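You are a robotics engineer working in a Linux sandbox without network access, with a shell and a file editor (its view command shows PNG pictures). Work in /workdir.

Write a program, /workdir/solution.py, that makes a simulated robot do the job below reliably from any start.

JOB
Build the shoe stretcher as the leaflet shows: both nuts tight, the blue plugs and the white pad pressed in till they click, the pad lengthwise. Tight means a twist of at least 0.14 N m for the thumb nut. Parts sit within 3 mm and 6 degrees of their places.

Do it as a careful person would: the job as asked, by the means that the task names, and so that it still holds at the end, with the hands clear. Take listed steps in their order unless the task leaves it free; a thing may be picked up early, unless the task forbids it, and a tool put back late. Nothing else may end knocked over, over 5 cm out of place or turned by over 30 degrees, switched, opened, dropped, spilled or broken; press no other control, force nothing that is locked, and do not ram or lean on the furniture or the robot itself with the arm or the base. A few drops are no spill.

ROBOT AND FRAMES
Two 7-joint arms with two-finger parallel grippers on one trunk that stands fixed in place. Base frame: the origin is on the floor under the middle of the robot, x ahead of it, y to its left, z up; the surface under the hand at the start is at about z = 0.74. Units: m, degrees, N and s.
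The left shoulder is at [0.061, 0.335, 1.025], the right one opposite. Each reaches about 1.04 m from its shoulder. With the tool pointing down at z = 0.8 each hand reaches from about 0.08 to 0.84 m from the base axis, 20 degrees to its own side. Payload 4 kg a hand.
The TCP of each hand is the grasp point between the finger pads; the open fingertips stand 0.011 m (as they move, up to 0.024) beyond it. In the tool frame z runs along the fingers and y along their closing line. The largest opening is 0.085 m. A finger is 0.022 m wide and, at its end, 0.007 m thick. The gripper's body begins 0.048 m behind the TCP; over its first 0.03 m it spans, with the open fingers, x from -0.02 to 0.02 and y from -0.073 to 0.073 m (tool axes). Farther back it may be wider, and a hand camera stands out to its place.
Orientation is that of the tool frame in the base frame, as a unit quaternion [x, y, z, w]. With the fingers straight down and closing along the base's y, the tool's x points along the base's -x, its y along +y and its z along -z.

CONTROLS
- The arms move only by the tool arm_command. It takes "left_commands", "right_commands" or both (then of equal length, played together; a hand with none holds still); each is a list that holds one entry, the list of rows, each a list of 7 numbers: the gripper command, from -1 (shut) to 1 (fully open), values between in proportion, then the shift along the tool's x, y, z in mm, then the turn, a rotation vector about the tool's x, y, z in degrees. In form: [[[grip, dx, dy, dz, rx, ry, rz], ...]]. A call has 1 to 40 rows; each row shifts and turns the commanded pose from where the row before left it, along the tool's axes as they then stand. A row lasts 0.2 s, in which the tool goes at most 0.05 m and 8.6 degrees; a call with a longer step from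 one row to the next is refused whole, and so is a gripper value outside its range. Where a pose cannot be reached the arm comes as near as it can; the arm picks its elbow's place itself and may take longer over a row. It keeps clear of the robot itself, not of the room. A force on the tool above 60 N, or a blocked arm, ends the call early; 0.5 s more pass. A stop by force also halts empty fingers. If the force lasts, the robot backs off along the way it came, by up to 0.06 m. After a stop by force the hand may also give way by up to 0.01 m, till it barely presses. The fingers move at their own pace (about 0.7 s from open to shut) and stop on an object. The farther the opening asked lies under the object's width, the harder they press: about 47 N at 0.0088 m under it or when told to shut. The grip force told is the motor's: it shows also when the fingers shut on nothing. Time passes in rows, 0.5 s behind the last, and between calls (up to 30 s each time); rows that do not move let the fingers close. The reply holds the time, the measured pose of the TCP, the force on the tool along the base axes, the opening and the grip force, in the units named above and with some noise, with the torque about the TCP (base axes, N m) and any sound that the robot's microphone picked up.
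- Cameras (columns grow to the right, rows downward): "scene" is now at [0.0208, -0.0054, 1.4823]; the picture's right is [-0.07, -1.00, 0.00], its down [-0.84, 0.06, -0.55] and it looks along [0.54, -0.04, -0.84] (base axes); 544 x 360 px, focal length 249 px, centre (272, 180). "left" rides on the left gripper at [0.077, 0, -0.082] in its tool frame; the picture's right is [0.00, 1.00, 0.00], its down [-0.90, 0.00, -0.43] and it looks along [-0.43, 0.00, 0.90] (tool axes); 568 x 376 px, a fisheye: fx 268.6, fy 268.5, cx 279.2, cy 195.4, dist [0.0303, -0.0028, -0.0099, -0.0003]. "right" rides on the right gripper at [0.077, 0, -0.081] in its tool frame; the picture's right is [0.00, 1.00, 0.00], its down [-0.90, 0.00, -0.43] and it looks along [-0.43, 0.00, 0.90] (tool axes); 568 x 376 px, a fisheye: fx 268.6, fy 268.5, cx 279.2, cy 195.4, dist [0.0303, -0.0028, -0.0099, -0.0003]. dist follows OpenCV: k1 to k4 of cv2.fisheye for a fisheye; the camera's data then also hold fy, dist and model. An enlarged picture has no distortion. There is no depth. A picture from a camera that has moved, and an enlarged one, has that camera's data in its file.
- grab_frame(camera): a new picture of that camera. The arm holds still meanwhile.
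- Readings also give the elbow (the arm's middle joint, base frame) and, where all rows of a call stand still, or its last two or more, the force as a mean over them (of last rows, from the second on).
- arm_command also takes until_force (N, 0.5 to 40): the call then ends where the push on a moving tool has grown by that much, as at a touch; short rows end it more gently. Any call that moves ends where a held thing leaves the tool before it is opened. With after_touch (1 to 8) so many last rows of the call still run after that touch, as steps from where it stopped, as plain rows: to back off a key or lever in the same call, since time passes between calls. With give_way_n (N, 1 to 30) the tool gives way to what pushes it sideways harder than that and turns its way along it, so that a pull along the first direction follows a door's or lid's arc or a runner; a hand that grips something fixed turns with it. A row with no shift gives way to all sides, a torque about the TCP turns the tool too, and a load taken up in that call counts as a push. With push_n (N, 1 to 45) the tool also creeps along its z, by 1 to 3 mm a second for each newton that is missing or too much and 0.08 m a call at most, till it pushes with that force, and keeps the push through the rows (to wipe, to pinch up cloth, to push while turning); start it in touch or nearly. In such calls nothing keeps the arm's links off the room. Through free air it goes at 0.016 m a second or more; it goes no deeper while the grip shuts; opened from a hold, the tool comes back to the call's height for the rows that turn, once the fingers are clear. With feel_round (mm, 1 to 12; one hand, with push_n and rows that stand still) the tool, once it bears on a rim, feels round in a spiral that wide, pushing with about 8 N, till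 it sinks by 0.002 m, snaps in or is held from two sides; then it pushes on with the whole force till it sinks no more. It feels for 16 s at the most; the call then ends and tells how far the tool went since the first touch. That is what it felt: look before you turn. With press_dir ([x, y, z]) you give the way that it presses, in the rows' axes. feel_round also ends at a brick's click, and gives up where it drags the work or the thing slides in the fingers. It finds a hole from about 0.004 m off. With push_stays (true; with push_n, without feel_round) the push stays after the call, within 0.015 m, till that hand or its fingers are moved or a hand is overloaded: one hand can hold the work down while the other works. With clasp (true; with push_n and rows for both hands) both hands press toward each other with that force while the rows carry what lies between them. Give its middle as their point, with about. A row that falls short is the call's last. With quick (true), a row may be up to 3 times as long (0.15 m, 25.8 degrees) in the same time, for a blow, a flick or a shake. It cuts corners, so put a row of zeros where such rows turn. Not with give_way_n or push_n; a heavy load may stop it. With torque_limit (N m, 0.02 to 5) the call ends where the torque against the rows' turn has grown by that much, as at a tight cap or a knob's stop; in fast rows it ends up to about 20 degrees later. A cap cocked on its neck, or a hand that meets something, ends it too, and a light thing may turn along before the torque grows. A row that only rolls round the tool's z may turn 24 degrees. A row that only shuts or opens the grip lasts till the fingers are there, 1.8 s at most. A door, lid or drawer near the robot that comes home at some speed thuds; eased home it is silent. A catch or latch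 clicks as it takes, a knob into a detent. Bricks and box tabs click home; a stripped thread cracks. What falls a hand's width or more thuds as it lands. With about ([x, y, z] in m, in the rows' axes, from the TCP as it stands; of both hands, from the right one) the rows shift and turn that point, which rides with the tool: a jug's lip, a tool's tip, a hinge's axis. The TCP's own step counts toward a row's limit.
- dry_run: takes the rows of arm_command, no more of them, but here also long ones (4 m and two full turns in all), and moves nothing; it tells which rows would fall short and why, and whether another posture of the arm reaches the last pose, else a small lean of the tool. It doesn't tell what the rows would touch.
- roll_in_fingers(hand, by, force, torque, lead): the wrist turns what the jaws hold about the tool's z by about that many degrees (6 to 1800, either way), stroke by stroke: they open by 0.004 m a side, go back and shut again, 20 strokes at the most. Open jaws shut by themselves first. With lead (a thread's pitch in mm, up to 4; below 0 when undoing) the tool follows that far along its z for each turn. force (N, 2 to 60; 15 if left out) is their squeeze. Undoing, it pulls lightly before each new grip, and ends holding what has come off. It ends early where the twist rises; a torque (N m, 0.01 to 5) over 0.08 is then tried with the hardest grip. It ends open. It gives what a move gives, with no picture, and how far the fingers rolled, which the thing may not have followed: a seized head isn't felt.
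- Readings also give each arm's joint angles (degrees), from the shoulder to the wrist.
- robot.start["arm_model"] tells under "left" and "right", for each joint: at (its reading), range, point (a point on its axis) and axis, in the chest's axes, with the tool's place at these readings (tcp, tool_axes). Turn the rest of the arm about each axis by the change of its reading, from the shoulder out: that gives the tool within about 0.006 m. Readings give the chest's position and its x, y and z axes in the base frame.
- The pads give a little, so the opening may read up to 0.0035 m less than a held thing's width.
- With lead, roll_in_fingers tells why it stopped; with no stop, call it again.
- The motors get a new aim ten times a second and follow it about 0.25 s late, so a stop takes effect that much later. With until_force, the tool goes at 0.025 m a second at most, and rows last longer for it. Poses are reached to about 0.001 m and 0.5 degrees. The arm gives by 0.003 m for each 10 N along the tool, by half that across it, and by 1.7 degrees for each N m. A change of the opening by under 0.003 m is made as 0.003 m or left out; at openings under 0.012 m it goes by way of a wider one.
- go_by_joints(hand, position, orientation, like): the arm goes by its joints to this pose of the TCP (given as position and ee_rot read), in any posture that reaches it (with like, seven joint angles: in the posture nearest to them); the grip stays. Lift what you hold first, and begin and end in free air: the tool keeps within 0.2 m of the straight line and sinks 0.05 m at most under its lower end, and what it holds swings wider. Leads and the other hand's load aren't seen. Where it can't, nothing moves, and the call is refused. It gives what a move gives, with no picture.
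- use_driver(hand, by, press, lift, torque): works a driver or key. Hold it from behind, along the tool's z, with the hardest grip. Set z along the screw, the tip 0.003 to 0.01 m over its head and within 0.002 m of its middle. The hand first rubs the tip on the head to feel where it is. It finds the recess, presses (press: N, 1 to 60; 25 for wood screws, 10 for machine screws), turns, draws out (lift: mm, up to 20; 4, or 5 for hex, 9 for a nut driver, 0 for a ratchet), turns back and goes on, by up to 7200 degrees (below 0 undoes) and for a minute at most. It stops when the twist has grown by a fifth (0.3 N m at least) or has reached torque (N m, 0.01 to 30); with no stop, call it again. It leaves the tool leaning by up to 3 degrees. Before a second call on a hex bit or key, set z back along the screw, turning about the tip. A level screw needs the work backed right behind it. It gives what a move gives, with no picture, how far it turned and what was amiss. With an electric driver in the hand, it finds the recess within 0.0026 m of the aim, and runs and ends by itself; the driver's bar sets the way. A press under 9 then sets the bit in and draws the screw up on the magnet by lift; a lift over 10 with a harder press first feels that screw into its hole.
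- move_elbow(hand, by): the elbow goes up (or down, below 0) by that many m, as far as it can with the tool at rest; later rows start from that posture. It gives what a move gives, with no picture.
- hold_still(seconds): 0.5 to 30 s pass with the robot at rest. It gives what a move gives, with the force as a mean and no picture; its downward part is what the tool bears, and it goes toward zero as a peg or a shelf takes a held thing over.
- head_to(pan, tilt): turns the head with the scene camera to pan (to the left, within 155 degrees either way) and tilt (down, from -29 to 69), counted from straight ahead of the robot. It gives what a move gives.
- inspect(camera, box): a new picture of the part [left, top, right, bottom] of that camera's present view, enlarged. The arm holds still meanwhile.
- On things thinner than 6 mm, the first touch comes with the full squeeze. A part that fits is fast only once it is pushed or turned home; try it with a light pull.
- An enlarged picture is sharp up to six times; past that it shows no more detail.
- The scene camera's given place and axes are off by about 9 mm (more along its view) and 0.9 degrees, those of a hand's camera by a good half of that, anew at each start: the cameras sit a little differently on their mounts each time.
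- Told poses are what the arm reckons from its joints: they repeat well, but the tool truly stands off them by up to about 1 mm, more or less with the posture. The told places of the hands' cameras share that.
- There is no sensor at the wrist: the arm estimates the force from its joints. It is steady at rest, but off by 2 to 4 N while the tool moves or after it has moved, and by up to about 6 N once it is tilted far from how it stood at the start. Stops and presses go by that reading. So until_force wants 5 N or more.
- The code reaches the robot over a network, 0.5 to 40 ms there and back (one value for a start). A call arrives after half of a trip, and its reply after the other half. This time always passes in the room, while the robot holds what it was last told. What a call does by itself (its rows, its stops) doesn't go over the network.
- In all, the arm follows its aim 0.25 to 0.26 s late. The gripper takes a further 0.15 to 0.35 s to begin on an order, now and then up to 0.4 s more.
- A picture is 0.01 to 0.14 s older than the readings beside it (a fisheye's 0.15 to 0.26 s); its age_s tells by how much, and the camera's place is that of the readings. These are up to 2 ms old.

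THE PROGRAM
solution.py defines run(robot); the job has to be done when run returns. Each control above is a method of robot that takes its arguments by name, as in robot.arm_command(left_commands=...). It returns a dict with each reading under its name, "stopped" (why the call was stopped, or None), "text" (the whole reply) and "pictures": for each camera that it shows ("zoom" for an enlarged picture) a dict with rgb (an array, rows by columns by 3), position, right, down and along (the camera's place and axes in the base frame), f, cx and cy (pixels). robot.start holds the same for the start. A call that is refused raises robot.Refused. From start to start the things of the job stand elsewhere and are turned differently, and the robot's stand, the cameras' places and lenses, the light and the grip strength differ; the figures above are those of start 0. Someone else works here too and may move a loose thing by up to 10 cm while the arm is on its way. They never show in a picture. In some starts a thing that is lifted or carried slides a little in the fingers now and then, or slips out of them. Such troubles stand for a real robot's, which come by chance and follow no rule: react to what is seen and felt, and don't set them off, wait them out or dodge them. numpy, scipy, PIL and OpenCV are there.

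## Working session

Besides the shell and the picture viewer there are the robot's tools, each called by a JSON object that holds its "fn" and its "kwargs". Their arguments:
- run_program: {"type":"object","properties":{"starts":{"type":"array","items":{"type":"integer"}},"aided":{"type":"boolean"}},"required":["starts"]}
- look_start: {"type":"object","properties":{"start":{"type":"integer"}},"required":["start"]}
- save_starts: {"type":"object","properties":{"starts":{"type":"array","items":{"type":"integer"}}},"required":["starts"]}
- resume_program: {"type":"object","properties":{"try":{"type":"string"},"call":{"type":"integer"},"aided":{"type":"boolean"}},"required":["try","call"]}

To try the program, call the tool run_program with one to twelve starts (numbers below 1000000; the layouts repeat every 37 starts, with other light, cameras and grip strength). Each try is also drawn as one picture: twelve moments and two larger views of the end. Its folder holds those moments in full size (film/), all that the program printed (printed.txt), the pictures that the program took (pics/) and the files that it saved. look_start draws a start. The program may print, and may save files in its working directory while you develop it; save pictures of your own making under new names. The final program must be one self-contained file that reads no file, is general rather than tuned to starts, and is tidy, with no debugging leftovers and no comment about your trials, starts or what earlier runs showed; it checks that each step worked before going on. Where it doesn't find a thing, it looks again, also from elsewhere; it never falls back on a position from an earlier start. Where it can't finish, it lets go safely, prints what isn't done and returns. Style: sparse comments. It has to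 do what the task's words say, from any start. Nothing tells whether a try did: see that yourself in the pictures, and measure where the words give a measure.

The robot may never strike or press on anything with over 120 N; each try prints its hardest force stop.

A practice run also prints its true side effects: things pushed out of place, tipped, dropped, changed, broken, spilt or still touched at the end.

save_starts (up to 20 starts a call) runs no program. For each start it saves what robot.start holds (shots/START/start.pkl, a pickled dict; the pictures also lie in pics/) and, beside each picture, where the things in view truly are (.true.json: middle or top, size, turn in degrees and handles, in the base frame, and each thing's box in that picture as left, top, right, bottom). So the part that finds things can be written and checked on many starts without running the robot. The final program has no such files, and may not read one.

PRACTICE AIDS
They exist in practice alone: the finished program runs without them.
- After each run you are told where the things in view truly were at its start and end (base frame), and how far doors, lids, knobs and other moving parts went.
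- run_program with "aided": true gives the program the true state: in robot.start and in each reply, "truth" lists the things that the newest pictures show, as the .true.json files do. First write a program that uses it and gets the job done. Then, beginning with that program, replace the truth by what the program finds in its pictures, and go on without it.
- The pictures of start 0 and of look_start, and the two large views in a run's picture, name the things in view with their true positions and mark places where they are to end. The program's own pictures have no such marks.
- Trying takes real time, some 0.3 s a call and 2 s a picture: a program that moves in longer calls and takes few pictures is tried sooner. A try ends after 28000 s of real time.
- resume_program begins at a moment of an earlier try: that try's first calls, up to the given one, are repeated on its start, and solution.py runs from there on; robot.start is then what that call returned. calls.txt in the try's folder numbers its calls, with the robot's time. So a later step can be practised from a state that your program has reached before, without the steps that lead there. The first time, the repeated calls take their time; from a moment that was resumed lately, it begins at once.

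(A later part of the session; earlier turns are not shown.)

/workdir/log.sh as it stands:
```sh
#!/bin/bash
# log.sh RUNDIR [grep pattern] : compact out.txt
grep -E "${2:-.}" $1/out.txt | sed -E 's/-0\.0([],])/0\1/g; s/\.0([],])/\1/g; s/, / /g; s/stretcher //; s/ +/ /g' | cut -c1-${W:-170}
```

```bash
cd /workdir && sed -n 331,640p src/h_job.py
```

```text
        return taker

    def place_bar(self):
        if not self.world.all(BAR):
            raise Trouble("the bar was not found")
        bar = self.bar
        sites = building_sites(self.world, bar)
        if not sites:
            raise Trouble("there is no room to build")
        dbg('site',sites[0][:2,3],heading(sites[0][:3,0]))
        if gap(sites[0], bar.pose) > (0.1, 0.1):
            grasp = self.plan_grasp([bar], [], lambda *_: sites)
            self.pick(grasp)
            self.put_down(grasp.hand, sites)
            grasp.hand.set_opening(OPEN, 3)
            self.look_at(grasp.hand, bar)
        bar.seat = np.eye(4)

    # ---- fitting

    def hover(self, hands, step, hold, height, back=0):
        """Bring the best placed of these hands over a seat; returns it and the seat, turned as suits that hand."""
        options = [(cost + gap(hand.pose, self.bar.pose @ seat)[0] / 50, hand, seat)
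                   for hand in hands for cost, seat in self.seat_poses(hand, step, hold)]
        if not options:
            raise Trouble(f"the place for the {step.shape.name} is out of reach")
        _, hand, seat = min(options, key=lambda option: option[0])
        self.travel(hand, shift(0, 0, height) @ self.bar.pose @ seat @ inv(hold) @ shift(-back))
        return hand, seat

    def aim(self, hand, step):
        """Bring the load over its pins and measure both; returns the tool's pose for the seated part."""
        for _ in range(3):
            if angle(hand.hold[:3, 2], -Z) > 20:
                raise Trouble(f"the {step.shape.name} has tilted in the fingers")
            _, seat = self.hover([hand], step, hand.hold, step.entry + 28, 4 if step.shape.small else 22)
            expected = self.bar.pose @ seat
            self.measure_hold(hand)
            self.measure_work(hand, step)
            if np.less(gap(expected, self.bar.pose @ seat), (10, 6)).all():
                break
        return self.bar.pose @ seat @ inv(hand.hold)

    def sinks_to(self, hand, level, slack):
        """Lower the load gently; tells whether it went along. A toe half that catches tilts in the fingers unfelt."""
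        hand.rise(level - hand.level, 1.5, 1, until_force=7)
        dbg('  sinks',round(hand.level-level,1),hand.reading('force'))
        return hand.level < level + slack and (hand.load.shape not in TOES or self.measure_hold(hand) < 4.5)

    def offer(self, hand, step, seated):
        """Try the load on its pins or in its socket; tells whether it went on."""
        hand.close_in(shift(0, 0, step.entry + 2) @ seated)
        hand.snapped = False
        hand.spiral((1.4, 0), 3, seated[2, 3] + step.entry - 2.5)
        level = hand.level
        if step.shape in PUSH_FITS:
            return hand.press(16) or hand.level < level - 1
        return self.sinks_to(hand, seated[2, 3] + step.entry - 8, 5.3)

    def enter(self, hand, step):
        """Offer the load with one aim after another till it goes on; returns the tool's pose for the seated part."""
        for count in range(len(OFFERS)):
            if count % 3 == 0 or step.shape in TOES:
                seated = self.aim(hand, step)
            offset = next(self.offers)
            T = seated @ shift(*hand.bias + offset)
            dbg('aimed',offset,hand.bias)
            if self.offer(hand, step, T):
                hand.bias, self.offers = np.clip(hand.bias + np.divide(offset, 2), -1.3, 1.3), itertools.cycle(OFFERS)
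                return T
            hand.rise(T[2, 3] + step.entry + 10 - hand.level, 5, 1)
        raise Trouble(f"the {step.shape.name} does not go on")

    def slide_down(self, hand, step, seated):
        """Lower the load along its pins; tells whether it got far enough to be let go."""
        shoulder_level = seated[2, 3] + step.entry - THREAD
        if step.shape not in (SPINDLE, HEEL):
            # The studs have a shoulder below their thread, which only a well centred part passes.
            hand.spiral((2.4, 0), 4, shoulder_level + 1.5)
            hand.spiral((1, 0), 3, shoulder_level - 2.5)
        if step.shape in TOES:
            down = self.sinks_to(hand, shoulder_level - 8, 4) and hand.lower(seated[2, 3] + 8)
        else:
            down = hand.lower(seated[2, 3])
        state(self,hand,seated,'seated')
        return down or hand.level < seated[2, 3] + (12 if step.shape in TOES else 3.5)

    def slide_on(self, hand, step):
        for _ in range(3):
            seated = self.enter(hand, step)
            if self.slide_down(hand, step, seated):
                return
            hand.rise(seated[2, 3] + step.entry + 10 - hand.level, 4, 1)
        raise Trouble(f"the {step.shape.name} sticks on its pins")

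    def snap_in(self, hand):
        """Push the load into its socket; the fingers keep it straight."""
        hand.load.fast = hand.press(25, 32, 39, 45)
        hand.ease_off()
        hand.release(5)

    def run_down(self, hand):
        """Turn the nut between the fingers till it is snug."""
        nut, hand.load = hand.load, None
        low = (self.bar.pose @ nut.seat @ inv(fitting_hold(NUT)))[:3, 3] + 3 * Z
        for by in (540, 1000, 1000, 1000, 1000):
            stopped = hand.roll(by, SNUG)
            dbg('roll',round(hand.level-low[2]+3,1),stopped,sounds(hand)[:2])
            if stopped:
                nut.fast = "twist" in stopped
                break
            hand.move(pointing_down(low, heading(hand.pose[:3, 0])), 3, 1, until_force=9)

    def tighten(self, hand, step):
        """Tighten a snug nut while the other hand keeps the stretcher from turning."""
        hold = fitting_hold(NUT)
        helpers = [self.other(turner) for turner in (hand, self.other(hand)) if any(self.seat_poses(turner, step, hold))]
        helper = steadying_pose(self.world, helpers, step.seat)[0]
        if helper is hand:
            hand = self.visit([self.other(helper)], step)
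            self.measure_work(hand, step)
        _, T, helper.opening = steadying_pose(self.world, [helper], step.seat)
        self.travel(helper, shift(0, 0, 45) @ T, alone=False)
        before = self.bar.pose
        self.measure_work(hand, step)
        if gap(before @ step.seat, self.bar.pose @ step.seat)[0] > 5:
            raise Trouble("the bar is not where it was", self.bar)
        helper.move(T, 5, 1, until_force=8)
        state(self,helper,T,'steady')
        if gap(helper.pose, T)[0] > 8:
            raise Trouble("the fingers did not get astride the stretcher", self.bar)
        self.reach(hand, step, 1)
        for _ in range(5):
            twisted = "twist" in (hand.roll(240, TIGHT) or "")
            dbg('tight',twisted,sounds(hand)[:2])
            still = abs(hand.reply.get("fingers rolled", 0)) < 20
            if still:
                break
        if not (twisted and still):
            raise Trouble("the thumb nut does not get tight", self.bar)
        hand.rise(50)
        helper.rise(45)

    def visit(self, hands, step):
        for hand in hands:
            hand.opening = FITTING_GRIP[step.shape].width + 9
        return self.hover(hands, step, fitting_hold(step.shape), 50)[0]

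    def reach(self, hand, step, height):
        """Come down on a fitted part, to this height above where it is gripped."""
        T = pointing_down((self.bar.pose @ step.seat @ inv(fitting_hold(step.shape)))[:3, 3] + height * Z, heading(hand.pose[:3, 0]))
        hand.move(shift(0, 0, 20) @ T, 15, 1)
        hand.move(T, 4, 1, until_force=9)

    def regrip(self, hand, thing):
        """Shut the fingers on a fitted part, which no longer counts as fitted if they miss it."""
        seat, thing.seat = thing.seat, None
        hand.grasp(thing, hand.pose, fitting_hold(thing.shape), FITTING_GRIP[thing.shape].width)
        thing.seat = seat

    def mount(self, step):
        hand = self.fetch(step)
        thing = hand.load
        try:
            (self.enter if step.shape in (NUT, *PUSH_FITS) else self.slide_on)(hand, step)
        except Trouble as trouble:
            # A part that slips out right over its pins may have fallen into place.
            miss = (thing.pose - self.bar.pose @ step.seat)[:3, 3]
            if trouble.lost is thing and np.linalg.norm(miss[:2]) < 6 and miss[2] < step.entry + 35:
                thing.seat = step.seat
            raise
        thing.seat = step.seat
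        if step.shape is NUT:
            self.run_down(hand)
        elif step.shape in PUSH_FITS:
            self.snap_in(hand)
        else:
            hand.release(5)
        hand.rise(50, settle=2)
        return hand

    def press_home(self, hand, thing, height, forces=(12, 16)):
        """Push a part down with the fingertips and feel whether it is home."""
        point, opening = PRESSING[thing.shape]
        T = pointing_down(apply(thing.pose, point) + fingertip(opening) * Z, heading(hand.pose[:3, 0]))
        hand.snapped = False
        hand.set_opening(opening, 2)
        hand.move(shift(0, 0, hand.level - T[2, 3]) @ T)
        hand.move(shift(0, 0, height - 1) @ T, 4, 1, until_force=9)
        thing.fast = hand.press(*forces)
        hand.ease_off()
        height = hand.level - T[2, 3]
        dbg('pressed',thing.shape.name,round(height,1),thing.fast,hand.reading('force'))
        hand.rise(50)
        if abs(height + 0.5) > 2.5 and not thing.fast:
            thing.pose, thing.seat = shift(0, 0, max(height, 0)) @ thing.pose, None
            raise Trouble(f"the {thing.shape.name} does not go home", thing if height < 0 else None)

    def snap_home(self, hand, step):
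        """Grip a plug or pad that has not clicked anew and push again; the fingertips are the last resort."""
        thing = self.world.on_seat(step.seat)
        for _ in range(3):
            hand.opening, hand.snapped = FITTING_GRIP[step.shape].width + 9, False
            self.reach(hand, step, PROUD)
            self.regrip(hand, thing)
            self.snap_in(hand)
            hand.rise(50, settle=2)
            self.measure_height(hand, step)
            if thing.fast:
                return
        self.press_home(hand, thing, PROUD, (32, 45))

    def screw_home(self, hand, step, height):
        """Make sure that a nut is snug on the plate; take it off again if it does not get there."""
        nut = self.world.on_seat(step.seat)
        if height > 3 or not nut.fast:
            self.reach(hand, step, height + 1)
            self.regrip(hand, nut)
            self.run_down(hand)
            hand.rise(50, settle=2)
            height = self.measure_height(hand, step)
        if height > 3 or not nut.fast:
            self.reach(hand, step, height)
            nut.fast = False
            if any(hand.roll(-1080, TIGHT) for _ in range(3)) and hand.width < FITTING_GRIP[NUT].width + 2:
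                nut.seat = None
                hand.grasp(nut, hand.pose, fitting_hold(NUT), FITTING_GRIP[NUT].width)
            raise Trouble("the thumb nut does not run down")

    def fit(self, step):
        hand = self.visit(self.hands, step) if self.world.on_seat(step.seat) else self.mount(step)
        thing, height = self.world.on_seat(step.seat), self.measure_height(hand, step)
        if step.shape is NUT:
            self.screw_home(hand, step, height)
            self.tighten(hand, step)
        elif step.shape in PUSH_FITS:
            if not thing.fast:
                self.snap_home(hand, step)
        elif height > 2 or step.shape in TOES or self.attempt > 1:
            self.press_home(hand, thing, height)

    # ---- the whole

    def insist(self, action, *arguments):
        """Do a step; after trouble, empty the hands, look again and try anew."""
        for attempt in range(1, TRIES + 1):
            try:
                self.attempt = attempt
                if attempt > 1:
                    self.empty_hands()
                    self.search()
                return action(*arguments)
            except (Trouble, self.robot.Refused) as trouble:
                dbg('!! TROUBLE',attempt,trouble,_CALLS[0])
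                checkpoint(self,f't{_CALLS[0]}')
                if getattr(trouble, "lost", None):
                    self.world.forget(trouble.lost)
                if attempt == TRIES:
                    raise

    def empty_hands(self):
        self.withdraw()
        for hand in self.hands:
            if hand.load:
                self.put_aside(hand, self.hands)

    def find_parts(self):
        if not self.world.table:
            views = self.survey()
            self.world.find_table(views)
            self.world.find_leaflet(views)
            for tumbled in (False, True):
                self.world.discover(views, tumbled)
            dbg('survey; missing',[s.name for s in self.world.missing()],[h.mount is h.told_mount for h in self.hands])
            self.search()

    def stand_clear(self):
        for _ in range(3):
            with contextlib.suppress(Trouble, self.robot.Refused):
                self.empty_hands()
                for hand in self.hands:
                    self.park(hand)
                return
        for hand in self.hands:
            if hand.load:
                with contextlib.suppress(Trouble, self.robot.Refused):
                    hand.rise(TABLE - hand.level, 5, until_force=8)
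                    hand.release(14)
                    hand.rise(100)


def run(robot):
    builder = Builder(Counted(robot))
    done = 0
    try:
        builder.insist(builder.find_parts)
        checkpoint(builder,'survey')
        builder.insist(builder.place_bar)
        for step in STEPS:
            checkpoint(builder,done)
            builder.insist(builder.fit, step)
            done += 1
        print("The shoe stretcher is built.")
    except (Trouble, robot.Refused) as trouble:
        print(f"Gave up: {trouble}. Not fitted: {', '.join(step.shape.name for step in STEPS[done:])}.")
    builder.stand_clear()
```

```bash
cd /workdir && cat src/c_vision.py src/e_world.py
```

```text
# ---------------------------------------------------------------- pictures

CAMERA_AXES = frame([0, 0, 0], unit([-0.9028, 0, -0.43]), unit([-0.43, 0, 0.9028]))

# Weights on log RGB; each tone falls from the inside of an edge to its outside.
TONES = {"dark": (-0.33, -0.34, -0.33), "warm": (1.0, 0.0, -1.0), "blue": (-1.0, -0.4, 1.4), "red": (1.0, -1.0, 0.0),
         "pale": (1.6, 0.0, -1.2), "light": (0.33, 0.34, 0.33)}


class View:
    def __init__(self, picture, camera, tool, width):
        self.rgb = np.asarray(picture["rgb"])
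        self.f, self.centre = picture["f"], np.array([picture["cx"], picture["cy"]]) - 0.5
        self.camera, self.tool, self.width = camera, tool, width
        self.log = np.log(self.rgb.astype(np.float32) + 12)
        self.cache = {}

    @property
    def eye(self):
        return self.camera[:3, 3]

    def project(self, points):
        c = (points - self.eye) @ self.camera[:3, :3]
        return c[..., :2] / np.maximum(c[..., 2:], 1.0) * self.f + self.centre

    def on_plane(self, pixels, z):
        ray = (np.asarray(pixels, float) - self.centre) / self.f @ self.camera[:3, :2].T + self.camera[:3, 2]
        return self.eye + ray * (z - self.eye[2]) / np.minimum(ray[..., 2:], -1e-3)

    def scale(self, point):
        return self.f / max((point - self.eye) @ self.camera[:3, 2], 20.0)

    def holds(self, pixels, margin=3):
        return ((pixels > margin) & (pixels < np.array(self.rgb.shape[1::-1]) - 1 - margin)).all(-1)

    def tone(self, name, blur):
        key = name, round(blur * 2) / 2
        if key not in self.cache:
            image = self.log if name == "edge" else self.log @ np.float32(TONES[name])
            self.cache[key] = cv2.GaussianBlur(image, (0, 0), max(key[1], 0.8))
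        return self.cache[key]

    def fall(self, name, pixels, normals, blur):
        """How far the tone drops across each pixel along its normal; for "edge", how much the colour changes."""
        step = normals * max(1.3 * blur, 1.5)
        flat = [(pixels + s).reshape(-1, pixels.shape[-2], 2).astype(np.float32) for s in (-step, step)]
        inner, outer = (cv2.remap(self.tone(name, blur), f, None, cv2.INTER_LINEAR, borderMode=cv2.BORDER_REPLICATE)
                        for f in flat)
        fall = np.linalg.norm(inner - outer, axis=-1) * 0.7 - 0.02 if name == "edge" else inner - outer
        return fall.reshape(pixels.shape[:-1])


def in_picture(view, T, edges):
    """Pixels and outward normals of edge samples (rows of point, tangent, outward) under pose T."""
    points = apply(T, edges[:, 0])
    pixels = view.project(points)
    normals = unit(view.project(points + 0.1 * edges[:, 1] @ T[:3, :3].T) - pixels)[:, ::-1] * [1, -1]
    outward = view.project(points + 0.1 * edges[:, 2] @ T[:3, :3].T) - pixels
    return points, pixels, normals * np.sign((normals * outward).sum(1))[:, None]


def sweep(outline, views, T, offsets, blur_mm):
    """Score the outline at pose T moved by each offset."""
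    total, count = np.zeros(len(offsets)), 0
    for view in views:
        for tone, edges in outline(view, T):
            if len(edges):
                points, _, normals = in_picture(view, T, edges)
                pixels = view.project(points + offsets[:, None])
                fall = view.fall(tone, pixels, normals, blur_mm * view.scale(points.mean(0)))
                total += (np.tanh(fall / 0.35) * view.holds(pixels)).sum(1)
                count += len(edges)
    return total / max(count, 1)


def nudged(T, step, pivot):
    return shift(*(pivot + step[:3])) @ turn(step[3:]) @ shift(*-pivot) @ T


def edge_errors(outline, views, T, pivot, reach):
    """For each visible edge sample: its distance to the edge in the picture, its contrast and its Jacobian."""
    rows = [np.zeros((0, 9))]
    for view in views:
        for tone, edges in outline(view, T):
            points, pixels, normals = in_picture(view, T, edges)
            keep = view.holds(pixels)
            if not keep.any():
                continue
            points, pixels, normals = points[keep], pixels[keep], normals[keep]
            scale = view.scale(points.mean(0))
            span = max(reach * scale, 2.5)
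            steps = np.linspace(-span, span, 61)
            fall = view.fall(tone, pixels[:, None] + normals[:, None] * steps[:, None], normals[:, None], max(1.0, span / 20))
            best = (fall * (1 - 0.4 * (steps / span) ** 2)).argmax(1)
            contrast = fall[np.arange(len(best)), best] * (best % 60 > 0)
            moves = np.concatenate([np.broadcast_to(np.eye(3), (len(points), 3, 3)),
                                    np.radians(np.cross(np.eye(3), (points - pivot)[:, None]))], 1)
            slope = ((view.project(points[:, None] + 0.01 * moves) - pixels[:, None]) * normals[:, None]).sum(2) * 100
            rows.append(np.column_stack([steps[best] / scale, contrast, np.full(len(best), scale), slope / scale]))
    rows = np.concatenate(rows)
    return rows[:, 0], rows[:, 1], rows[:, 2], rows[:, 3:]


def refine(outline, views, T, slack, reaches=(4, 2, 1, 0.7), pivot=None):
    """Pull an outline onto the pictures' edges. Returns the pose and the share of the outline that is confirmed."""
    start, total = T, np.zeros(6)
    pivot = T[:3, 3] if pivot is None else pivot
    stiffness = np.diag(1 / np.square(slack, dtype=float))
    share = 0.0
    for reach in reaches:
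        error, contrast, scale, slope = edge_errors(outline, views, T, pivot + total[:3], reach)
        if len(error) < 10:
            return T, 0.0
        trust = np.clip(contrast / 0.2, 0, 1) ** 2 * min(1.0, 40 / len(error)) / 0.15 ** 2
        step = np.zeros(6)
        for width in np.geomspace(reach, reach / 5, 6):
            weight = trust / (1 + ((error - slope @ step) / np.maximum(width, 0.6 / scale)) ** 2) ** 2
            step = np.linalg.solve(slope.T * weight @ slope + stiffness, slope.T @ (weight * error) - stiffness @ total)
        total += step
        T = nudged(start, total, pivot)
        share = np.mean((np.abs(error - slope @ step) < np.maximum(0.5, 1.3 / scale)) & (contrast > 0.06))
    return T, share


def grid(*axes):
    return np.array(list(itertools.product(*axes)), float)


def line_edge(a, b, outward, count):
    a, b = np.array(a, float), np.array(b, float)
    return np.array([[a + (b - a) * t, unit(b - a), outward] for t in np.linspace(0, 1, count)])


# ---------------------------------------------------------------- the gripper

OPEN = 85.2
FINGER_BOXES = 12

# Edges of a fingertip: x across, y outward from the pad's face, z from the tip.
FINGER_EDGES = np.concatenate([line_edge(*edge, 12) for edge in (
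    ((-6, 0.19, 0.34), (6, 0.19, 0.34), (0, -1, 1)),
    ((-10.93, 0.19, -6), (-10.93, 0.19, -35), (-1, -1, 0)),
    ((10.09, 1.5, -1.65), (10.09, 6, -1.65), (1, 0, 1)),
    ((11.13, 6.79, -5), (11.13, 6.79, -10), (1, 1, 0)),
    ((11.13, 6.79, -14), (11.13, 6.79, -35), (-1, -1, 0)),
    ((-11.18, 0.5, -37.1), (-11.18, 2.8, -37.1), (-1, 0, -1)),
    ((10.92, 2, -37.1), (10.92, 6, -37.1), (0, 0, 1)),
    ((7.16, 13.76, -25), (7.16, 13.76, -34), (1, 1, 0)))])


def fingertip(width):
    """How far the fingertips stand beyond the TCP at this opening."""
    return np.sqrt(57.49 ** 2 - (width / 2 - 5.7) ** 2) - 33.0


def finger_outline(view, T):
    edges = FINGER_EDGES.copy()
    edges[:, 0] += [0, view.width / 2, fingertip(view.width)]
    return [("dark", np.concatenate([edges, edges * [1, -1, 1]]))]


def gripper_boxes(width):
    """The hand as boxes in the tool frame, each a low and a high corner: the two pads, the rest of the fingers, the body."""
    y, z = width / 2, fingertip(width)
    fingers = [((-11, y, z - 37), (11, y + 7, z)),
               ((-7.5, y + 7, z - 19), (7.5, y + 11, z - 12)),
               ((-7.5, y + 7, z - 42), (7.5, y + 14, z - 19)),
               ((-17, y + 1, z - 58), (17, y + 20, z - 42)),
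               ((-12, y + 14, z - 66), (12, y + 36, z - 46)),
               ((-20, min(y, 22), -95), (20, max(y + 32, 60), z - 58))]
    boxes = [box for low, high in fingers
             for box in ((low, high), ((low[0], -high[1], low[2]), (high[0], -low[1], high[2])))]
    return np.array(boxes + [((-20, -40, -100), (20, 40, -48)), ((-38, -42, -150), (38, 42, -78)), ((30, -20, -125), (102, 20, -72)),
                             ((-47, -47, -330), (47, 47, -140)), ((0, -48, -180), (80, 48, -135))], float)


# ---------------------------------------------------------------- what lies where

KIT = {SPINDLE: 1, BAR: 1, RACK: 1, LEFT_TOE: 1, RIGHT_TOE: 1, HEEL: 1, PLATE: 1, CRADLE: 1, PAD: 1, NUT: 2, SPACER: 2, PLUG: 3}
FIXTURES = (RACK, CRADLE, REST, LEAFLET)
LYING, PROPPED = (15, 15, 0.1, 0.02, 0.02, 15), (15, 15, 5, 5, 5, 15)


def colour_masks(view):
    warm, blue, red, light = (view.tone(name, 1) for name in ("warm", "blue", "red", "light"))
    cool = warm < np.percentile(warm, 45)
    warm, blue, red, light = (tone - np.median(tone[cool]) for tone in (warm, blue, red, light))
    return {"table": (abs(warm) < 0.1) & (abs(red) < 0.08), "any": warm > 0.11, "wood": warm > 0.4, "red": red > 0.6,
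            "black": (warm > 0.08) & (light < -0.25) & (red < 0.55), "blue": blue > 0.3}


def cover(view, bodies, margin=1):
    """The pixels covered by convex bodies, each given by its corners."""
    mask = np.zeros(view.rgb.shape[:2], np.uint8)
    for corners in bodies:
        if ((corners - view.eye) @ view.camera[:3, 2]).max() > 0:
            cv2.fillConvexPoly(mask, cv2.convexHull(view.project(corners).round().astype(np.int32)), 1)
    return cv2.dilate(mask, np.ones((2 * margin + 1,) * 2)) > 0


def silhouette(shape, T, view):
    """The pixels that a shape's main solids cover, and their area were the picture boundless."""
    bodies = [apply(T, solid.corners) for solid in shape.solids[:2]]
    return cover(view, bodies, 0), sum(ConvexHull(view.project(corners)).volume for corners in bodies)


def blobs(mask):
    count, labels = cv2.connectedComponents(cv2.morphologyEx(mask.astype(np.uint8), cv2.MORPH_OPEN, np.ones((3, 3))))
    sizes = np.bincount(labels.ravel())
    return [np.argwhere(labels == k)[:, ::-1] for k in range(1, count) if sizes[k] > 40]


def in_sight(shape, T, view, screens=()):
    """The part of a shape's outline that this view can show."""
    shown = sum(view.holds(view.project(apply(T, edges[:, 0]))).sum() for _, edges in outline_of(shape, screens)(view, T))
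    return shown / max(sum(len(edges) for _, edges in shape.edges(apply(inv(T), view.eye))), 1)


def outline_of_work(parts, screens=()):
    """The joint outline of fitted parts, in the bar's frame."""
    def outline(view, T):
        posed = [Thing(part.shape, T @ part.seat) for part in parts]
        return [(tone, edges @ part.seat[:3, :3].T + np.outer(X, part.seat[:3, 3])) for part, thing in zip(parts, posed)
                for tone, edges in outline_of(part.shape, [*screens, *(set(posed) - {thing})], part.shape.small)(view, thing.pose)]
    return outline


def turned(T, centre, axis, angles):
    return [nudged(T, np.append([0, 0, 0], axis * degrees), centre) for degrees in angles]


def best_fit(outline, views, poses, offsets, blur, slack, tries=3, pivot=None):
    """Sweep each pose over the offsets, then refine the most promising."""
    scores = np.array([sweep(outline, views, T, offsets, blur) for T in poses])
    starts = [shift(*offsets[scores[k].argmax()]) @ poses[k] for k in np.argsort(-scores.max(1))[:tries]]
    reaches = 2.5 * blur, 1.5 * blur, blur, 0.7, 0.5
    return max((refine(outline, views, T, slack, reaches, pivot) for T in starts), key=lambda fit: fit[1])


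def lay(outline, shape, rest, views, spots):
    """The best fit of a shape that lies on the table in this way, with its anchor over one of the spots."""
    lever = np.linalg.norm(shape.corners - shape.anchor, axis=1).max()
    blur = np.clip(lever / 12, 1.5, 4)
    middle = spots.mean(0)
    offsets = np.unique(((spots - middle) / blur).round(), axis=0) * blur
    span = 360 / len(shape.spins) if abs(rest[2, 2]) > 0.9 else 360
    poses = [shift(*middle[:2], TABLE) @ turn(Z, yaw) @ rest for yaw in np.arange(0, span, np.degrees(2 * blur / lever))]
    return best_fit(outline, views, poses, offsets[np.argsort(np.linalg.norm(offsets, axis=1))[:500]], blur, LYING)


def settle(outline, shape, T, view, views):
    """Fit a thing flat on the table, or on top of something, or tilted, where that is clearly better."""
    anchor = apply(T, shape.anchor)
    ray = view.eye - anchor
    views = [other for other in views if other is view or in_sight(shape, T, other) > 0.5]
    raised = best_fit(outline, views, [T], np.outer(np.arange(0, 56, 2), ray / ray[2]), 2, (15, 15, 5, 0.02, 0.02, 15))
    fits = [(*refine(outline, views, T, LYING), 0), (*raised, 0.15 if raised[0][2, 3] > T[2, 3] + 3 else 1)]
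    if fits[0][1] < 0.8 and (len(views) == 1 or not shape.small):
        along = unit(T[:3, 0] * [1, 1, 0] + 0.01 * X)
        for U, axis in itertools.product((T, raised[0]), (along, np.cross(Z, along) / 2)):
            pivot = apply(U, shape.anchor)
            fits += [(*refine(outline, views, start, PROPPED, (6, 4, 3, 2, 1, 0.7), pivot), 0.2) for start in turned(U, pivot, axis, (-14, 14))]
    return max(((U, share - doubt) for U, share, doubt in fits if apply(U, shape.corners)[:, 2].min() > TABLE - 3 or not doubt),
               key=lambda fit: fit[1])


class World:
    def __init__(self):
        self.things, self.last_seen = [], []
        self.table = None

    def all(self, shape):
        return [thing for thing in self.things if thing.shape is shape]

    def others(self, *left_out):
        return [thing for thing in self.things if thing not in left_out]

    def missing(self):
        return [shape for shape, count in KIT.items() if len(self.all(shape)) < count]

    def loose(self, shape):
        return [thing for thing in self.all(shape) if thing.seat is None]

    @property
    def work(self):
        """The bar and the parts fitted to it."""
        return [thing for thing in self.things if thing.seat is not None]

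    def on_seat(self, seat):
        return next((thing for thing in self.things if thing.seat is seat), None)

    def forget(self, thing):
        self.last_seen.append(np.append(thing.centre[:2], TABLE))
        if thing in self.things and thing.seat is None:
            self.things.remove(thing)

    def put_work(self, T):
        for thing in self.work:
            thing.pose = T @ thing.seat

    def inside_table(self, points):
        return -(points[..., :2] @ self.table.equations[:, :2].T + self.table.equations[:, 2]).max(-1)

    def find_table(self, views):
        patches = [view.on_plane(max(found, key=len)[::7], TABLE)[:, :2]
                   for view in views if (found := blobs(ndimage.binary_erosion(colour_masks(view)["table"], iterations=2)))]
        self.table = ConvexHull(np.concatenate(patches))

    def find_leaflet(self, views):
        poses = [shift(850, 0, TABLE) @ turn(Z, yaw) for yaw in range(-42, 43, 3)]
        offsets = grid(range(-160, 200, 8), range(-400, 400, 12), [0])
        T, share = best_fit(outline_of(LEAFLET), [view for view in views if view.eye[0] > 600], poses, offsets, 6, LYING)
        if share > 0.5:
            self.things.append(Thing(LEAFLET, T))

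    def unexplained(self, shape, view):
        """The pixels in which a new thing of this shape could show, and those of them that have its colour."""
        top = np.array([(*self.table.points[k], TABLE) for k in self.table.vertices])
        bodies = [apply(thing.pose, solid.corners) for thing in self.things for solid in thing.shape.solids
                  if shape.colour in ("any", "wood") or thing.shape in (shape, LEAFLET)]
        bodies += [apply(view.tool, grid(*box.T)) for box in gripper_boxes(view.width)[:FINGER_BOXES]]
        room = cover(view, [top], 0) & ~cover(view, bodies, 2)
        return room, room & colour_masks(view)[shape.colour]

    def patches(self, shape, views):
        """Unexplained patches of about the shape's size, the likeliest first, each from two views at most."""
        found = []
        for view in views:
            for pixels in blobs(self.unexplained(shape, view)[1]):
                place = view.on_plane(pixels.mean(0), TABLE + 10) - 10 * Z
                ratio = len(pixels) / silhouette(shape, shift(*place) @ shape.rests[0], view)[1]
                if 0.3 < ratio < 8:
                    found.append((abs(np.log(ratio / 1.15)) + angle(view.eye - place, Z) / 100, place, view, pixels))
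        kept = []
        for _, place, view, pixels in sorted(found, key=lambda patch: patch[0]):
            if sum(np.linalg.norm(place - other[0]) < 20 for other in kept) < 2:
                kept.append((place, view, pixels))
        return kept[:10]

    def explain(self, shape, rest, view, pixels, views):
        """The pose in which a shape lying in this way fits a patch best, how well, and how well in all views."""
        spots = view.on_plane(pixels, TABLE + apply(rest, shape.anchor)[2])
        T, share = lay(outline_of(shape), shape, rest, views if shape is SPINDLE else [view], spots)
        if share < 0.3 or in_sight(shape, T, view) < 0.6:
            return T, 0.0, 0.0
        T, agreement = settle(outline_of(shape, self.things), shape, T, view, views)
        room, mask = self.unexplained(shape, view)
        seen, share = refine(outline_of(shape, self.things), [view], T, LYING, (3, 3))
        inside, area = silhouette(shape, seen, view)
        around = ndimage.binary_dilation(inside, iterations=5) & ~ndimage.binary_dilation(inside, iterations=2)
        fill = (inside & mask).sum() / max((inside & room).sum(), 0.5 * area) - 0.7 * (around & mask).sum() / max(around.sum(), 1)
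        return T, fill * share, agreement

    def discover(self, views, tumbled):
        """Look for the things that are not known: the clear cases only, or in all ways that they can lie."""
        for shape in self.missing():
            fits = (self.explain(shape, rest, view, pixels, views) + (rest is shape.rests[0],)
                    for _, view, pixels in self.patches(shape, views) for rest in shape.rests[:None if tumbled else 1])
            for T, score, _, _ in sorted(fits, key=lambda fit: -fit[1] - 0.7 * fit[2] - 0.1 * fit[3]) if tumbled else fits:
                apart = all(np.linalg.norm(apply(T, shape.centre) - thing.centre) > 12 for thing in self.things)
                if apart and score > (0.5 if tumbled else 0.75):
                    self.add(shape, T)
                if shape not in self.missing():
                    break

    def add(self, shape, T):
        self.things.append(Thing(shape, T))
        if shape is SPINDLE and abs(T[2, 3] - TABLE - 20) < 3 and not self.all(REST):
            self.things.append(Thing(REST, T @ shift(0, 0, -20)))

    def confirm(self, thing, views, close=False):
        """Measure a loose thing near where it is thought to lie, from close by in all ways that it can lie; forget it if it is gone."""
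        shape, outline = thing.shape, outline_of(thing.shape, self.others(thing))
        lying = min(shape.rests, key=lambda rest: angle(rest[2, :3], thing.pose[2, :3]) + abs(TABLE + rest[2, 3] - thing.pose[2, 3]))
        T, centre = thing.pose, thing.centre
        if angle(lying[2, :3], T[2, :3]) < 12 and abs(TABLE + apply(lying, shape.centre)[2] - centre[2]) < 2.5:
            T = nudged(T, np.append([0, 0, 0], rotvec(swing(T[:3, :3] @ lying[2, :3], Z))), centre)
            T[2, 3] = TABLE + lying[2, 3]
        nearby = grid(range(-7, 8), range(-7, 8), [0]) * 1.5
        yaws = [0] if shape.spins is ROUND and abs(T[2, 2]) > 0.9 else np.arange(-3, 4) * min(100 / shape.radius, 10)
        T, share = best_fit(outline, views, turned(T, centre, Z, yaws), nearby, 1.2, LYING, 2, centre)
        dbg('  as thought',round(share,2))
        for rest in shape.rests if close and share < 0.92 else ():
            spot = views[0].on_plane(views[0].project(apply(thing.pose, shape.anchor)), TABLE + apply(rest, shape.anchor)[2])
            U, other = settle(outline, shape, lay(outline, shape, rest, views, spot + nearby)[0], views[0], views)
            if other > share + 0.04 and in_sight(shape, U, views[0]) > 0.5:
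                T, share = U, other
        dbg('confirm',thing.shape.name,views[0].n,delta(thing.pose,T,centre),round(share,2))
        if share > 0.55:
            thing.pose = T
        else:
            self.forget(thing)
        return share > 0.55

    def find_work(self, views):
        """Find the stretcher again after it may have been moved."""
        bar, spread = self.all(BAR)[0], range(-120, 121, 4)
        T, share = best_fit(outline_of_work(self.work, self.others(*self.work)), views, turned(bar.pose, bar.centre, Z, range(-45, 46, 3)),
                            grid(spread, spread, [0]), 3, LYING)
        dbg('find_work',views[0].n,delta(bar.pose,T),round(share,2))
        if share > 0.45:
            self.put_work(T)
        return share > 0.45

    def update(self, views):
        if self.work and (seen := [view for view in views if in_sight(BAR, self.all(BAR)[0].pose, view) > 0.6]):
            self.find_work(seen)
        for thing in self.others(*self.work):
            seen = [view for view in views if in_sight(thing.shape, thing.pose, view, self.others(thing)) > 0.7]
            if seen and thing.shape not in FIXTURES:
                self.confirm(thing, seen)
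        self.discover(views, tumbled=True)
```

```bash
cd /workdir && cat src/d_shapes.py; cat /tmp/mock_0.txt /tmp/mock_1.txt
```

```text
# ---------------------------------------------------------------- shapes

def ray_span(planes, eye, points):
    """Where the rays from eye (0) to points (1) enter and leave a convex body."""
    rate = (points - eye) @ planes[:, :3].T
    with np.errstate(divide="ignore", invalid="ignore"):
        t = -(planes[:, :3] @ eye + planes[:, 3]) / rate
    return np.where(rate < 0, t, 0).max(1), np.where(rate >= 0, t, np.inf).min(1)


def behind_boxes(boxes, eye, points):
    t = (boxes[:, :, None] - eye) / (points - eye + 1e-9)
    enter, leave = t.min(1).max(2), t.max(1).min(2)
    return ((enter < leave) & (enter < 1) & (leave > 0)).any(0)


class Solid:
    """A convex body. With a tone, its silhouette is looked for in pictures."""

    def __init__(self, points, tone=None):
        hull = ConvexHull(points)
        self.tone, self.corners, self.faces = tone, hull.points[hull.vertices], hull.points[hull.simplices]
        self.planes = np.unique(hull.equations.round(4), axis=0)
        folds = [(i, j, np.delete(hull.simplices[i], k)) for i, row in enumerate(hull.neighbors) for k, j in enumerate(row)
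                 if i < j and not np.allclose(hull.equations[i], hull.equations[j], atol=1e-4)]
        self.sides = np.array([hull.equations[[i, j]] for i, j, _ in folds])
        self.ends = np.array([hull.points[ends] for _, _, ends in folds])

    def rim(self, eye, spacing):
        facing = self.sides @ np.append(eye, 1) > 0
        on_rim = facing[:, 0] != facing[:, 1]
        ends, outward = self.ends[on_rim], unit(self.sides[on_rim, :, :3].sum(1))
        run = ends[:, 1] - ends[:, 0]
        across = np.cross(run, unit(ends[:, 0] - eye))
        seen = np.append(0, np.cumsum(np.linalg.norm(across, axis=1) + 1e-6))
        place = np.interp(np.arange(spacing / 2, seen[-1], spacing), seen, np.arange(len(seen)))
        k = place.astype(int)
        outward = unit(across) * np.sign((across * outward).sum(1))[:, None]
        return np.stack([ends[k, 0] + run[k] * (place - k)[:, None], unit(run[k]), outward[k]], 1)

    def surface(self, spacing):
        points = []
        for a, b, c in self.faces:
            n = int(max(np.linalg.norm(b - a), np.linalg.norm(c - a)) / spacing) + 1
            u, v = np.nonzero(np.add.outer(np.arange(n + 1), np.arange(n + 1)) <= n)
            points.append(a + np.outer(u / n, b - a) + np.outer(v / n, c - a))
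        points = np.concatenate([self.corners, *points])
        return points[np.unique((points / spacing).round(), axis=0, return_index=True)[1]]


def circle(radius, count):
    a = np.arange(count) * 2 * np.pi / count
    return radius * np.column_stack([np.cos(a), np.sin(a)])


def block(x, y, z, tone=None):
    return Solid(grid(x, y, z), tone)


def loft(outline, levels, tone=None, T=np.eye(4)):
    """A solid from an outline scaled at each level (height, x scale, y scale)."""
    return Solid(apply(T, [(x * sx, y * sy, z) for z, sx, sy in levels for x, y in outline]), tone)


def lathe(profile, tone=None, T=np.eye(4), sides=20):
    return loft(circle(1, sides), [(z, r, r) for z, r in profile], tone, T)


def round_mark(tone, centre, radius, count=20, facing=1, hollow=False):
    out = np.column_stack([circle(1, count), np.zeros(count)])
    return tone, np.stack([centre + radius * out, np.cross(Z, out), -out if hollow else out], 1), Z * facing


def path_mark(tone, corners, z, spacing):
    """Edges along a counterclockwise path on an upward face."""
    lines = []
    for a, b in itertools.pairwise(np.array([(x, y, z) for x, y in corners], float)):
        along, count = unit(b - a), int(np.linalg.norm(b - a) / spacing) + 2
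        lines.append(line_edge(a + 2 * along, b - 2 * along, np.cross(along, Z), count))
    return tone, np.concatenate(lines), Z


class Shape:
    """`rests` are the faces it can lie on, from the usual to the most awkward; `spins` are the turns about z that leave it the same."""

    def __init__(self, name, colour, solids, marks=(), rests=(-Z,), spacing=3.0, spins=(0,), anchor=None):
        self.name, self.colour, self.solids, self.marks, self.spacing, self.spins = name, colour, solids, marks, spacing, spins
        self.corners = np.concatenate([solid.corners for solid in solids])
        self.centre = (self.corners.min(0) + self.corners.max(0)) / 2
        self.anchor = self.centre if anchor is None else np.array(anchor)
        self.radius = np.linalg.norm(self.corners - self.centre, axis=1).max()
        self.small = self.radius < 40
        self.cloud = np.concatenate([solid.surface(3 if self.radius < 200 else 12) for solid in solids])
        self.rests = [self.lying_on(unit(down)) for down in rests]

    def lying_on(self, down):
        T = (turn(X, 180) if down[2] > 0.999 else swing(down, -Z)) @ shift(*-self.anchor)
        return shift(0, 0, -apply(T, self.corners)[:, 2].min()) @ T

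    def edges(self, eye, plain=False):
        """What can be seen from eye, in the shape's frame, as (tone, samples); `plain` edges suit any background."""
        edge_on = self.small and abs(unit(eye)[2]) < 0.6
        found = [(solid.tone or "pale", solid.rim(eye, self.spacing), solid) for solid in self.solids if solid.tone or plain or edge_on]
        found += [(tone, edges, None) for tone, edges, facing in self.marks if unit(eye - edges[0, 0]) @ facing > 0.25]
        groups = {}
        for tone, edges, owner in found:
            for solid in self.solids:
                if solid is not owner and len(self.solids) > 1:
                    enter, leave = ray_span(solid.planes, eye, edges[:, 0] + 0.7 * edges[:, 2])
                    edges = edges[(enter > leave) | ((enter > 0.995) & (owner is None))]
            groups.setdefault("edge" if plain else tone, []).append(edges)
        return [(tone, np.concatenate(edges)) for tone, edges in groups.items()]


ROUND = tuple(range(0, 360, 30))
STUD_X, STUD_Y, STUD_TOP, THREAD, DECK = 65.0, 24.0, 62.0, 11.0, 4.0
SOCKETS = {1: ((66.0, 6.0), (104.0, -2.0)), -1: ((64.0, -3.0), (108.0, 3.0))}


def make_bar():
    tops = [(x, y * side, z) for x, y, z in ((STUD_X, STUD_Y, STUD_TOP), (105, 24, 17), (-75, 14, 28)) for side in (1, -1)]
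    pins = [lathe([(DECK, 3), (z - 1.5, 3), (z, 2)], T=shift(x, y), sides=10) for x, y, z in tops]
    forks = [block((x - 4, x + 4), (-7.5, 7.5), (DECK, 24)) for x in (-129, 93)]
    return Shape("stretcher bar", "any", [block((-135, 51), (-20, 20), (0, DECK)), block((51, 135), (-34, 34), (0, DECK))] + pins + forks,
                 [path_mark("warm", [(51.2, -21), (51.2, -33.8), (134.8, -33.8), (134.8, 33.8), (51.2, 33.8), (51.2, 21)], 3.8, 3),
                  path_mark("warm", [(50, 19.8), (-134.8, 19.8)], 3.8, 5), path_mark("warm", [(-134.8, -19.8), (50, -19.8)], 3.8, 5),
                  path_mark("warm", [(-134.8, 19.8), (-134.8, -19.8)], 3.8, 2), *(round_mark("edge", top, 2, 14) for top in tops)])


def make_spindle():
    T = turn(Y, 90)
    solids = [lathe([(-175.5, 8), (-169.5, 11), (-125.5, 11), (-119.5, 8)], "red", T),
              lathe([(-107.5, 7), (-102.5, 7)], "warm", T), lathe([(-119.5, 4), (140.5, 4)], None, T, 10),
              lathe([(140.5, 6.4), (144, 6.4), (175.5, 2.7)], "warm", T)]
    shape = Shape("stretcher spindle", "red", solids, rests=[(0.026, 0, -1)], spacing=2, anchor=(-147.5, 0, 0))
    shape.rests.insert(0, shift(147.5, 0, 20))
    return shape


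def make_toe(name, side):
    outline = [(0, 0), (0, 30), (40, 36.8), (72, 39), (98, 37), (123, 32), (143, 24), (156, 12), (160, 0)]
    levels = [(0, 0.985, 0.935), (5, 1, 1), (19, 0.99, 1), (28, 0.953, 0.955), (34, 0.89, 0.85)]
    marks = [round_mark("dark", [0, 0, 34], 3.4, 30), *(round_mark("dark", [x, 0, 0], 3.4, 12, -1) for x in (0, 40))]
    for x, y in SOCKETS[side]:
        marks += [round_mark("dark", [x, y, 34], 6.5), round_mark("dark", [x, y, 34], 2.9, 12)]
    return Shape(name, "wood", [loft([(x, y * side) for x, y in outline], levels, "warm", shift(-14, -16 * side))], marks,
                 rests=[-Z, -Y * side, Z, *grid((0.073, -0.069), [side], (0, 0.23))], spacing=5)


def make_heel():
    outline = [(x, y * side) for x, y in ((29, 27), (-9.5, 28), (-23.5, 22), (-29, 12)) for side in (1, -1)]
    levels = [(z, s, s) for z, s in ((0, 0.95), (5, 1), (30, 1), (40, 0.93), (46, 0.8))]
    marks = [round_mark("dark", [0, y, z], 3.6, 24, facing) for y in (14, -14) for z, facing in ((46, 1), (0, -1))]
    return Shape("heel block", "wood", [loft(outline, levels, "warm", shift(-2.5))], marks,
                 rests=[-Z, X, -X, (0.026, 1, 0), (0.026, -1, 0), Z])


def make_spacer():
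    marks = [round_mark(tone, [0, 0, z], r, count, facing) for z, facing in ((8, 1), (0, -1))
             for tone, r, count in (("pale", 8, 36), ("dark", 3.5, 18))]
    return Shape("spacer ring", "any", [lathe([(0, 8), (8, 8)], sides=24)], marks, [-Z, X], spacing=1.5, spins=ROUND)


def make_nut():
    marks = [round_mark("pale", [0, 0, 12], 10.75, 36), round_mark("dark", [0, 0, 12], 3.3, 24),
             round_mark("pale", [0, 0, 4], 10.75, 36, -1), round_mark("dark", [0, 0, 0], 3.3, 24, -1)]
    return Shape("thumb nut", "any", [lathe([(4, 10.75), (12, 10.75)], sides=24), lathe([(0, 7), (4, 7)])], marks,
                 [-Z, X, Z], spacing=1.5, spins=ROUND)


def make_pad():
    quarter = ((17, 0), (16.3, 4.2), (14, 7.4), (11.3, 8.9), (7.8, 9.5))
    outline = [(x * sx, y * sy) for x, y in quarter for sx in (1, -1) for sy in (1, -1)]
    levels = [(z, s, s) for z, s in ((0, 1), (8, 1), (12, 0.87), (14.5, 0.6))]
    return Shape("instep pad", "any", [loft(outline, levels, "pale"), lathe(STEM, "pale")],
                 rests=[Z, Y, (0, 9, -8.1)], spacing=1.5, spins=(0, 180))


STEM = [(-9, 1.4), (-7, 2.5), (0, 2.5)]
BAR, SPINDLE, HEEL, SPACER, NUT, PAD = make_bar(), make_spindle(), make_heel(), make_spacer(), make_nut(), make_pad()
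TOES = LEFT_TOE, RIGHT_TOE = make_toe("left toe half", 1), make_toe("right toe half", -1)
PLATE = Shape("link plate", "black", [block((-10.9, 10.9), (-34.9, 34.9), (0, 4.8), "dark")], spacing=2.5, spins=(0, 180))
PLUG = Shape("pressure plug", "blue", [lathe([(0, 8), (8, 8), (11.3, 6.2), (13, 3)], "blue"), lathe(STEM, "blue")],
             rests=[X, (9, 0, -6.6), Z], spacing=1.2, spins=ROUND)
RACK = Shape("rack", "wood", [block((-88, 88), (-19.5, 19.5), (0, 22), "warm")], spacing=6, spins=(0, 180))
CRADLE = Shape("cradle", "wood", [block((-16, 16), y, (0, 10), "warm") for y in ((-15, -9), (9, 15))], spacing=2, spins=(0, 180))
REST = Shape("spindle rest", "wood", [block((x - 8, x + 8), (-18, 18), (0, 21)) for x in (-93, 111)] + [block((-93, 111), (-7, 7), (0, 4))])
LEAFLET = Shape("leaflet", "any", [Solid([(x, y, z) for x, z in ((0, 0), (96, 265), (193, 0)) for y in (-210, 210)])],
                [("pale", np.concatenate([line_edge((0, -205, 0), (0, 205, 0), -X, 40)]
                                         + [line_edge((2, y, 5), (33, y, 90), Y * y / 210, 12) for y in (-210, 210)]), unit([-1, 0, 1]))])


class Thing:
    """`seat` is its pose in the bar's frame once it is part of the stretcher; it is `fast` once snapped in or screwed down."""

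    def __init__(self, shape, pose):
        self.shape, self.pose = shape, pose
        self.seat, self.fast = None, False

    @property
    def centre(self):
        return apply(self.pose, self.shape.centre)

    @property
    def cloud(self):
        return apply(self.pose, self.shape.cloud)

    @property
    def corners(self):
        return apply(self.pose, self.shape.corners)

    def hides(self, eye, points):
        if not (np.linalg.norm(np.cross(unit(points - eye), self.centre - eye), axis=1) < self.shape.radius).any():
            return False
        back = inv(self.pose)
        spans = [ray_span(solid.planes, apply(back, eye), apply(back, points)) for solid in self.shape.solids]
        return np.any([(enter < leave) & (enter < 1) for enter, leave in spans], 0)


def outline_of(shape, screens=(), plain=False):
    """The outline of a shape as far as the fingers and the things in `screens` leave it visible."""
    def outline(view, T):
        back, boxes = inv(view.tool), gripper_boxes(view.width)[:FINGER_BOXES + 2]
        groups = []
        for tone, edges in shape.edges(apply(inv(T), view.eye), plain):
            points = apply(T, edges[:, 0] + edges[:, 2])
            hidden = behind_boxes(boxes, apply(back, view.eye), apply(back, points))
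            for thing in screens:
                hidden |= thing.hides(view.eye, points)
            groups.append((tone, edges[~hidden]))
        return groups
    return outline


The shoe stretcher is built.
0 50s calls 315 rows 3087 pics 81 fitted 13 []
The shoe stretcher is built.
1 48s calls 346 rows 3309 pics 87 fitted 13 []
```

```bash
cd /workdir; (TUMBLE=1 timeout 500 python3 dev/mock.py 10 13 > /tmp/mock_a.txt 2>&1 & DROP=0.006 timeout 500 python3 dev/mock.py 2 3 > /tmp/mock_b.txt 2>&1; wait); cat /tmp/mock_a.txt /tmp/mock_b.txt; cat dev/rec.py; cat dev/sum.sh
```

```text
Gave up: the spacer ring cannot be taken the right way. Not fitted: spacer ring, link plate, thumb nut, thumb nut, pressure plug, pressure plug, pressure plug, instep pad.
10 194s calls 650 rows 4655 pics 150 fitted 5 ['unreachable left call 168', 'unreachable left call 169']
Gave up: the spacer ring cannot be taken the right way. Not fitted: spacer ring, link plate, thumb nut, thumb nut, pressure plug, pressure plug, pressure plug, instep pad.
13 134s calls 652 rows 4788 pics 150 fitted 5 []
The shoe stretcher is built.
2 48s calls 328 rows 3188 pics 83 fitted 13 []
The shoe stretcher is built.
3 55s calls 336 rows 3289 pics 87 fitted 13 ['dropped thumb nut']

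import pickle as _pk, builtins as _b
np.set_printoptions(precision=2, suppress=True, linewidth=200)
def dbg(*a):
    with open('out.txt', 'a') as f:
        _b.print(*a, file=f)
_N = [0]
_shoot = Hand.shoot
def _rec_shoot(self, target, radius):
    v = _shoot(self, target, radius)
    _N[0] += 1; v.n = _N[0]
    with open('views.pkl', 'ab') as f:
        _pk.dump(dict(n=v.n, hand=self.name, f=v.f, cx=v.centre[0] + .5, cy=v.centre[1] + .5, camera=v.camera, tool=v.tool, width=v.width, target=np.array(target), radius=radius, mount=self.mount, q=self.reading('joint angles')), f)
    return v
Hand.shoot = _rec_shoot
def delta(A,B,p=None):
    p=A[:3,3] if p is None else p
    D=B@inv(A); return np.concatenate([apply(D,p)-p,rotvec(D)]).round(1).tolist()
def sounds(h):
    return [l for l in h.reply['text'].split('\n') if not l.startswith(('left_','right_','chest','head','clock','left joints','right joints','stopped in'))]
import time as _time
_T0=_time.time(); _CALLS=[0]
class Counted:
    def __init__(s,r): s.r=r
    def __getattr__(s,n):
        a=getattr(s.r,n)
        if n in ('start','Refused'): return a
        def f(**k):
            _CALLS[0]+=1; return a(**k)
        return f
SHAPES={s.name:s for s in (*KIT,*FIXTURES)}
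def checkpoint(b,tag):
    th=b.world.things
    st=dict(calls=_CALLS[0],things=[(t.shape.name,t.pose,t.seat) for t in th],fast=[t.fast for t in th],poses=[(h.pose,h.width,h.reading('joint angles')) for h in b.hands],table=b.world.table.points[b.world.table.vertices],
            hands=[dict(opening=h.opening,hold=h.hold,mount=h.mount,told_mount=h.told_mount,lens=h.lens,load=th.index(h.load) if h.load else None) for h in b.hands])
    _pk.dump(st,open(f'ck_{tag}.pkl','wb')); str(tag)[0]=='t' or dbg('== checkpoint',tag,'call',_CALLS[0],f'{_time.time()-_T0:.0f}s')
def restore(robot,blob):
    import base64
    st=_pk.loads(base64.b64decode(blob)); _CALLS[0]=st['calls']
    init=Hand.__init__
    def lite(h,robot,name): h.robot,h.name,h.reply,h.home=robot,name,robot.start,pointing_down([520, 440 * SIDE[name], TABLE + 210], 0)
    Hand.__init__=lite; b=Builder(robot); Hand.__init__=init
    for n,p,s in st['things']:
        t=Thing(SHAPES[n],p); t.seat=s if s is None else next((q.seat for q in STEPS if np.allclose(q.seat,s)),s); b.world.things.append(t)
    for t,f in zip(b.world.things,st.get('fast',[])): t.fast=f
    b.world.table=ConvexHull(st['table'])
    for h,d in zip(b.hands,st['hands']):
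        h.__dict__.update(d); h.load=None if d['load'] is None else b.world.things[d['load']]
    return b
def side_view(b,L,p,yaws):
    ob=Obstacles(b.world,[],[hand_cloud(b.other(L).pose,60)])
    opts=[(strain(L.name,T)+abs(s-65)/6+d/200,T) for y in yaws for s in (45,55,65,72) for d in (220,280,340) for T in [camera_over(L,p,d,y,s)]]
    best=cheapest(opts,lambda o:0 if ob.clearance(L,o[1],OPEN)>20 else np.inf)
    if best:
        try: b.travel(L,best[1],alone=False); return True
        except Trouble as e: dbg(e)
def state(b,hand,T,*a):
    B=b.bar.pose[:3,:3]
    dbg(*a,(B.T@(hand.pose-T)[:3,3]).round(1),(B.T@rotvec(hand.pose@inv(T))).round(1),(B.T@hand.reading('force')).round(1),'STOP' if hand.reply['stopped'] else '')
def heard(h,control):
    if h.reply['stopped'] and not any(k in h.reply['stopped'] for k in ('touch','twist','asked')): dbg('   >> STOP',h.name,_CALLS[0],h.reply['stopped'])
    for s in sounds(h):
        if 'heard' in s or 'left the' in s or 'leant' in s: dbg('   >>',h.name,control,s,h.pose[:3,3].round(),h.reply.get('clock'))
Hand.snapped=Hand.stuck=False; Hand.load_width=4; Hand.bias=np.zeros(2)
#!/bin/bash
for d in "$@"; do echo "-- $d"; W=120 /workdir/log.sh $d 'TROUBLE|^pick|survey; |>> .*(thud|leant|untwist|nothing)' | sed -E 's/\[[^]]*\] (lean|None)/\1/g; s/pick //; s/ None//; s/^(l|r)(eft|ight)/\1/; s/ lean 0.0//; s/ 14$//; s/ half| block| ring|pressure |instep |thumb |link |TROUBLE |the //g' | head -${N:-60} | tr '\n' ';' | cut -c1-${C:-1500}; echo; done
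```

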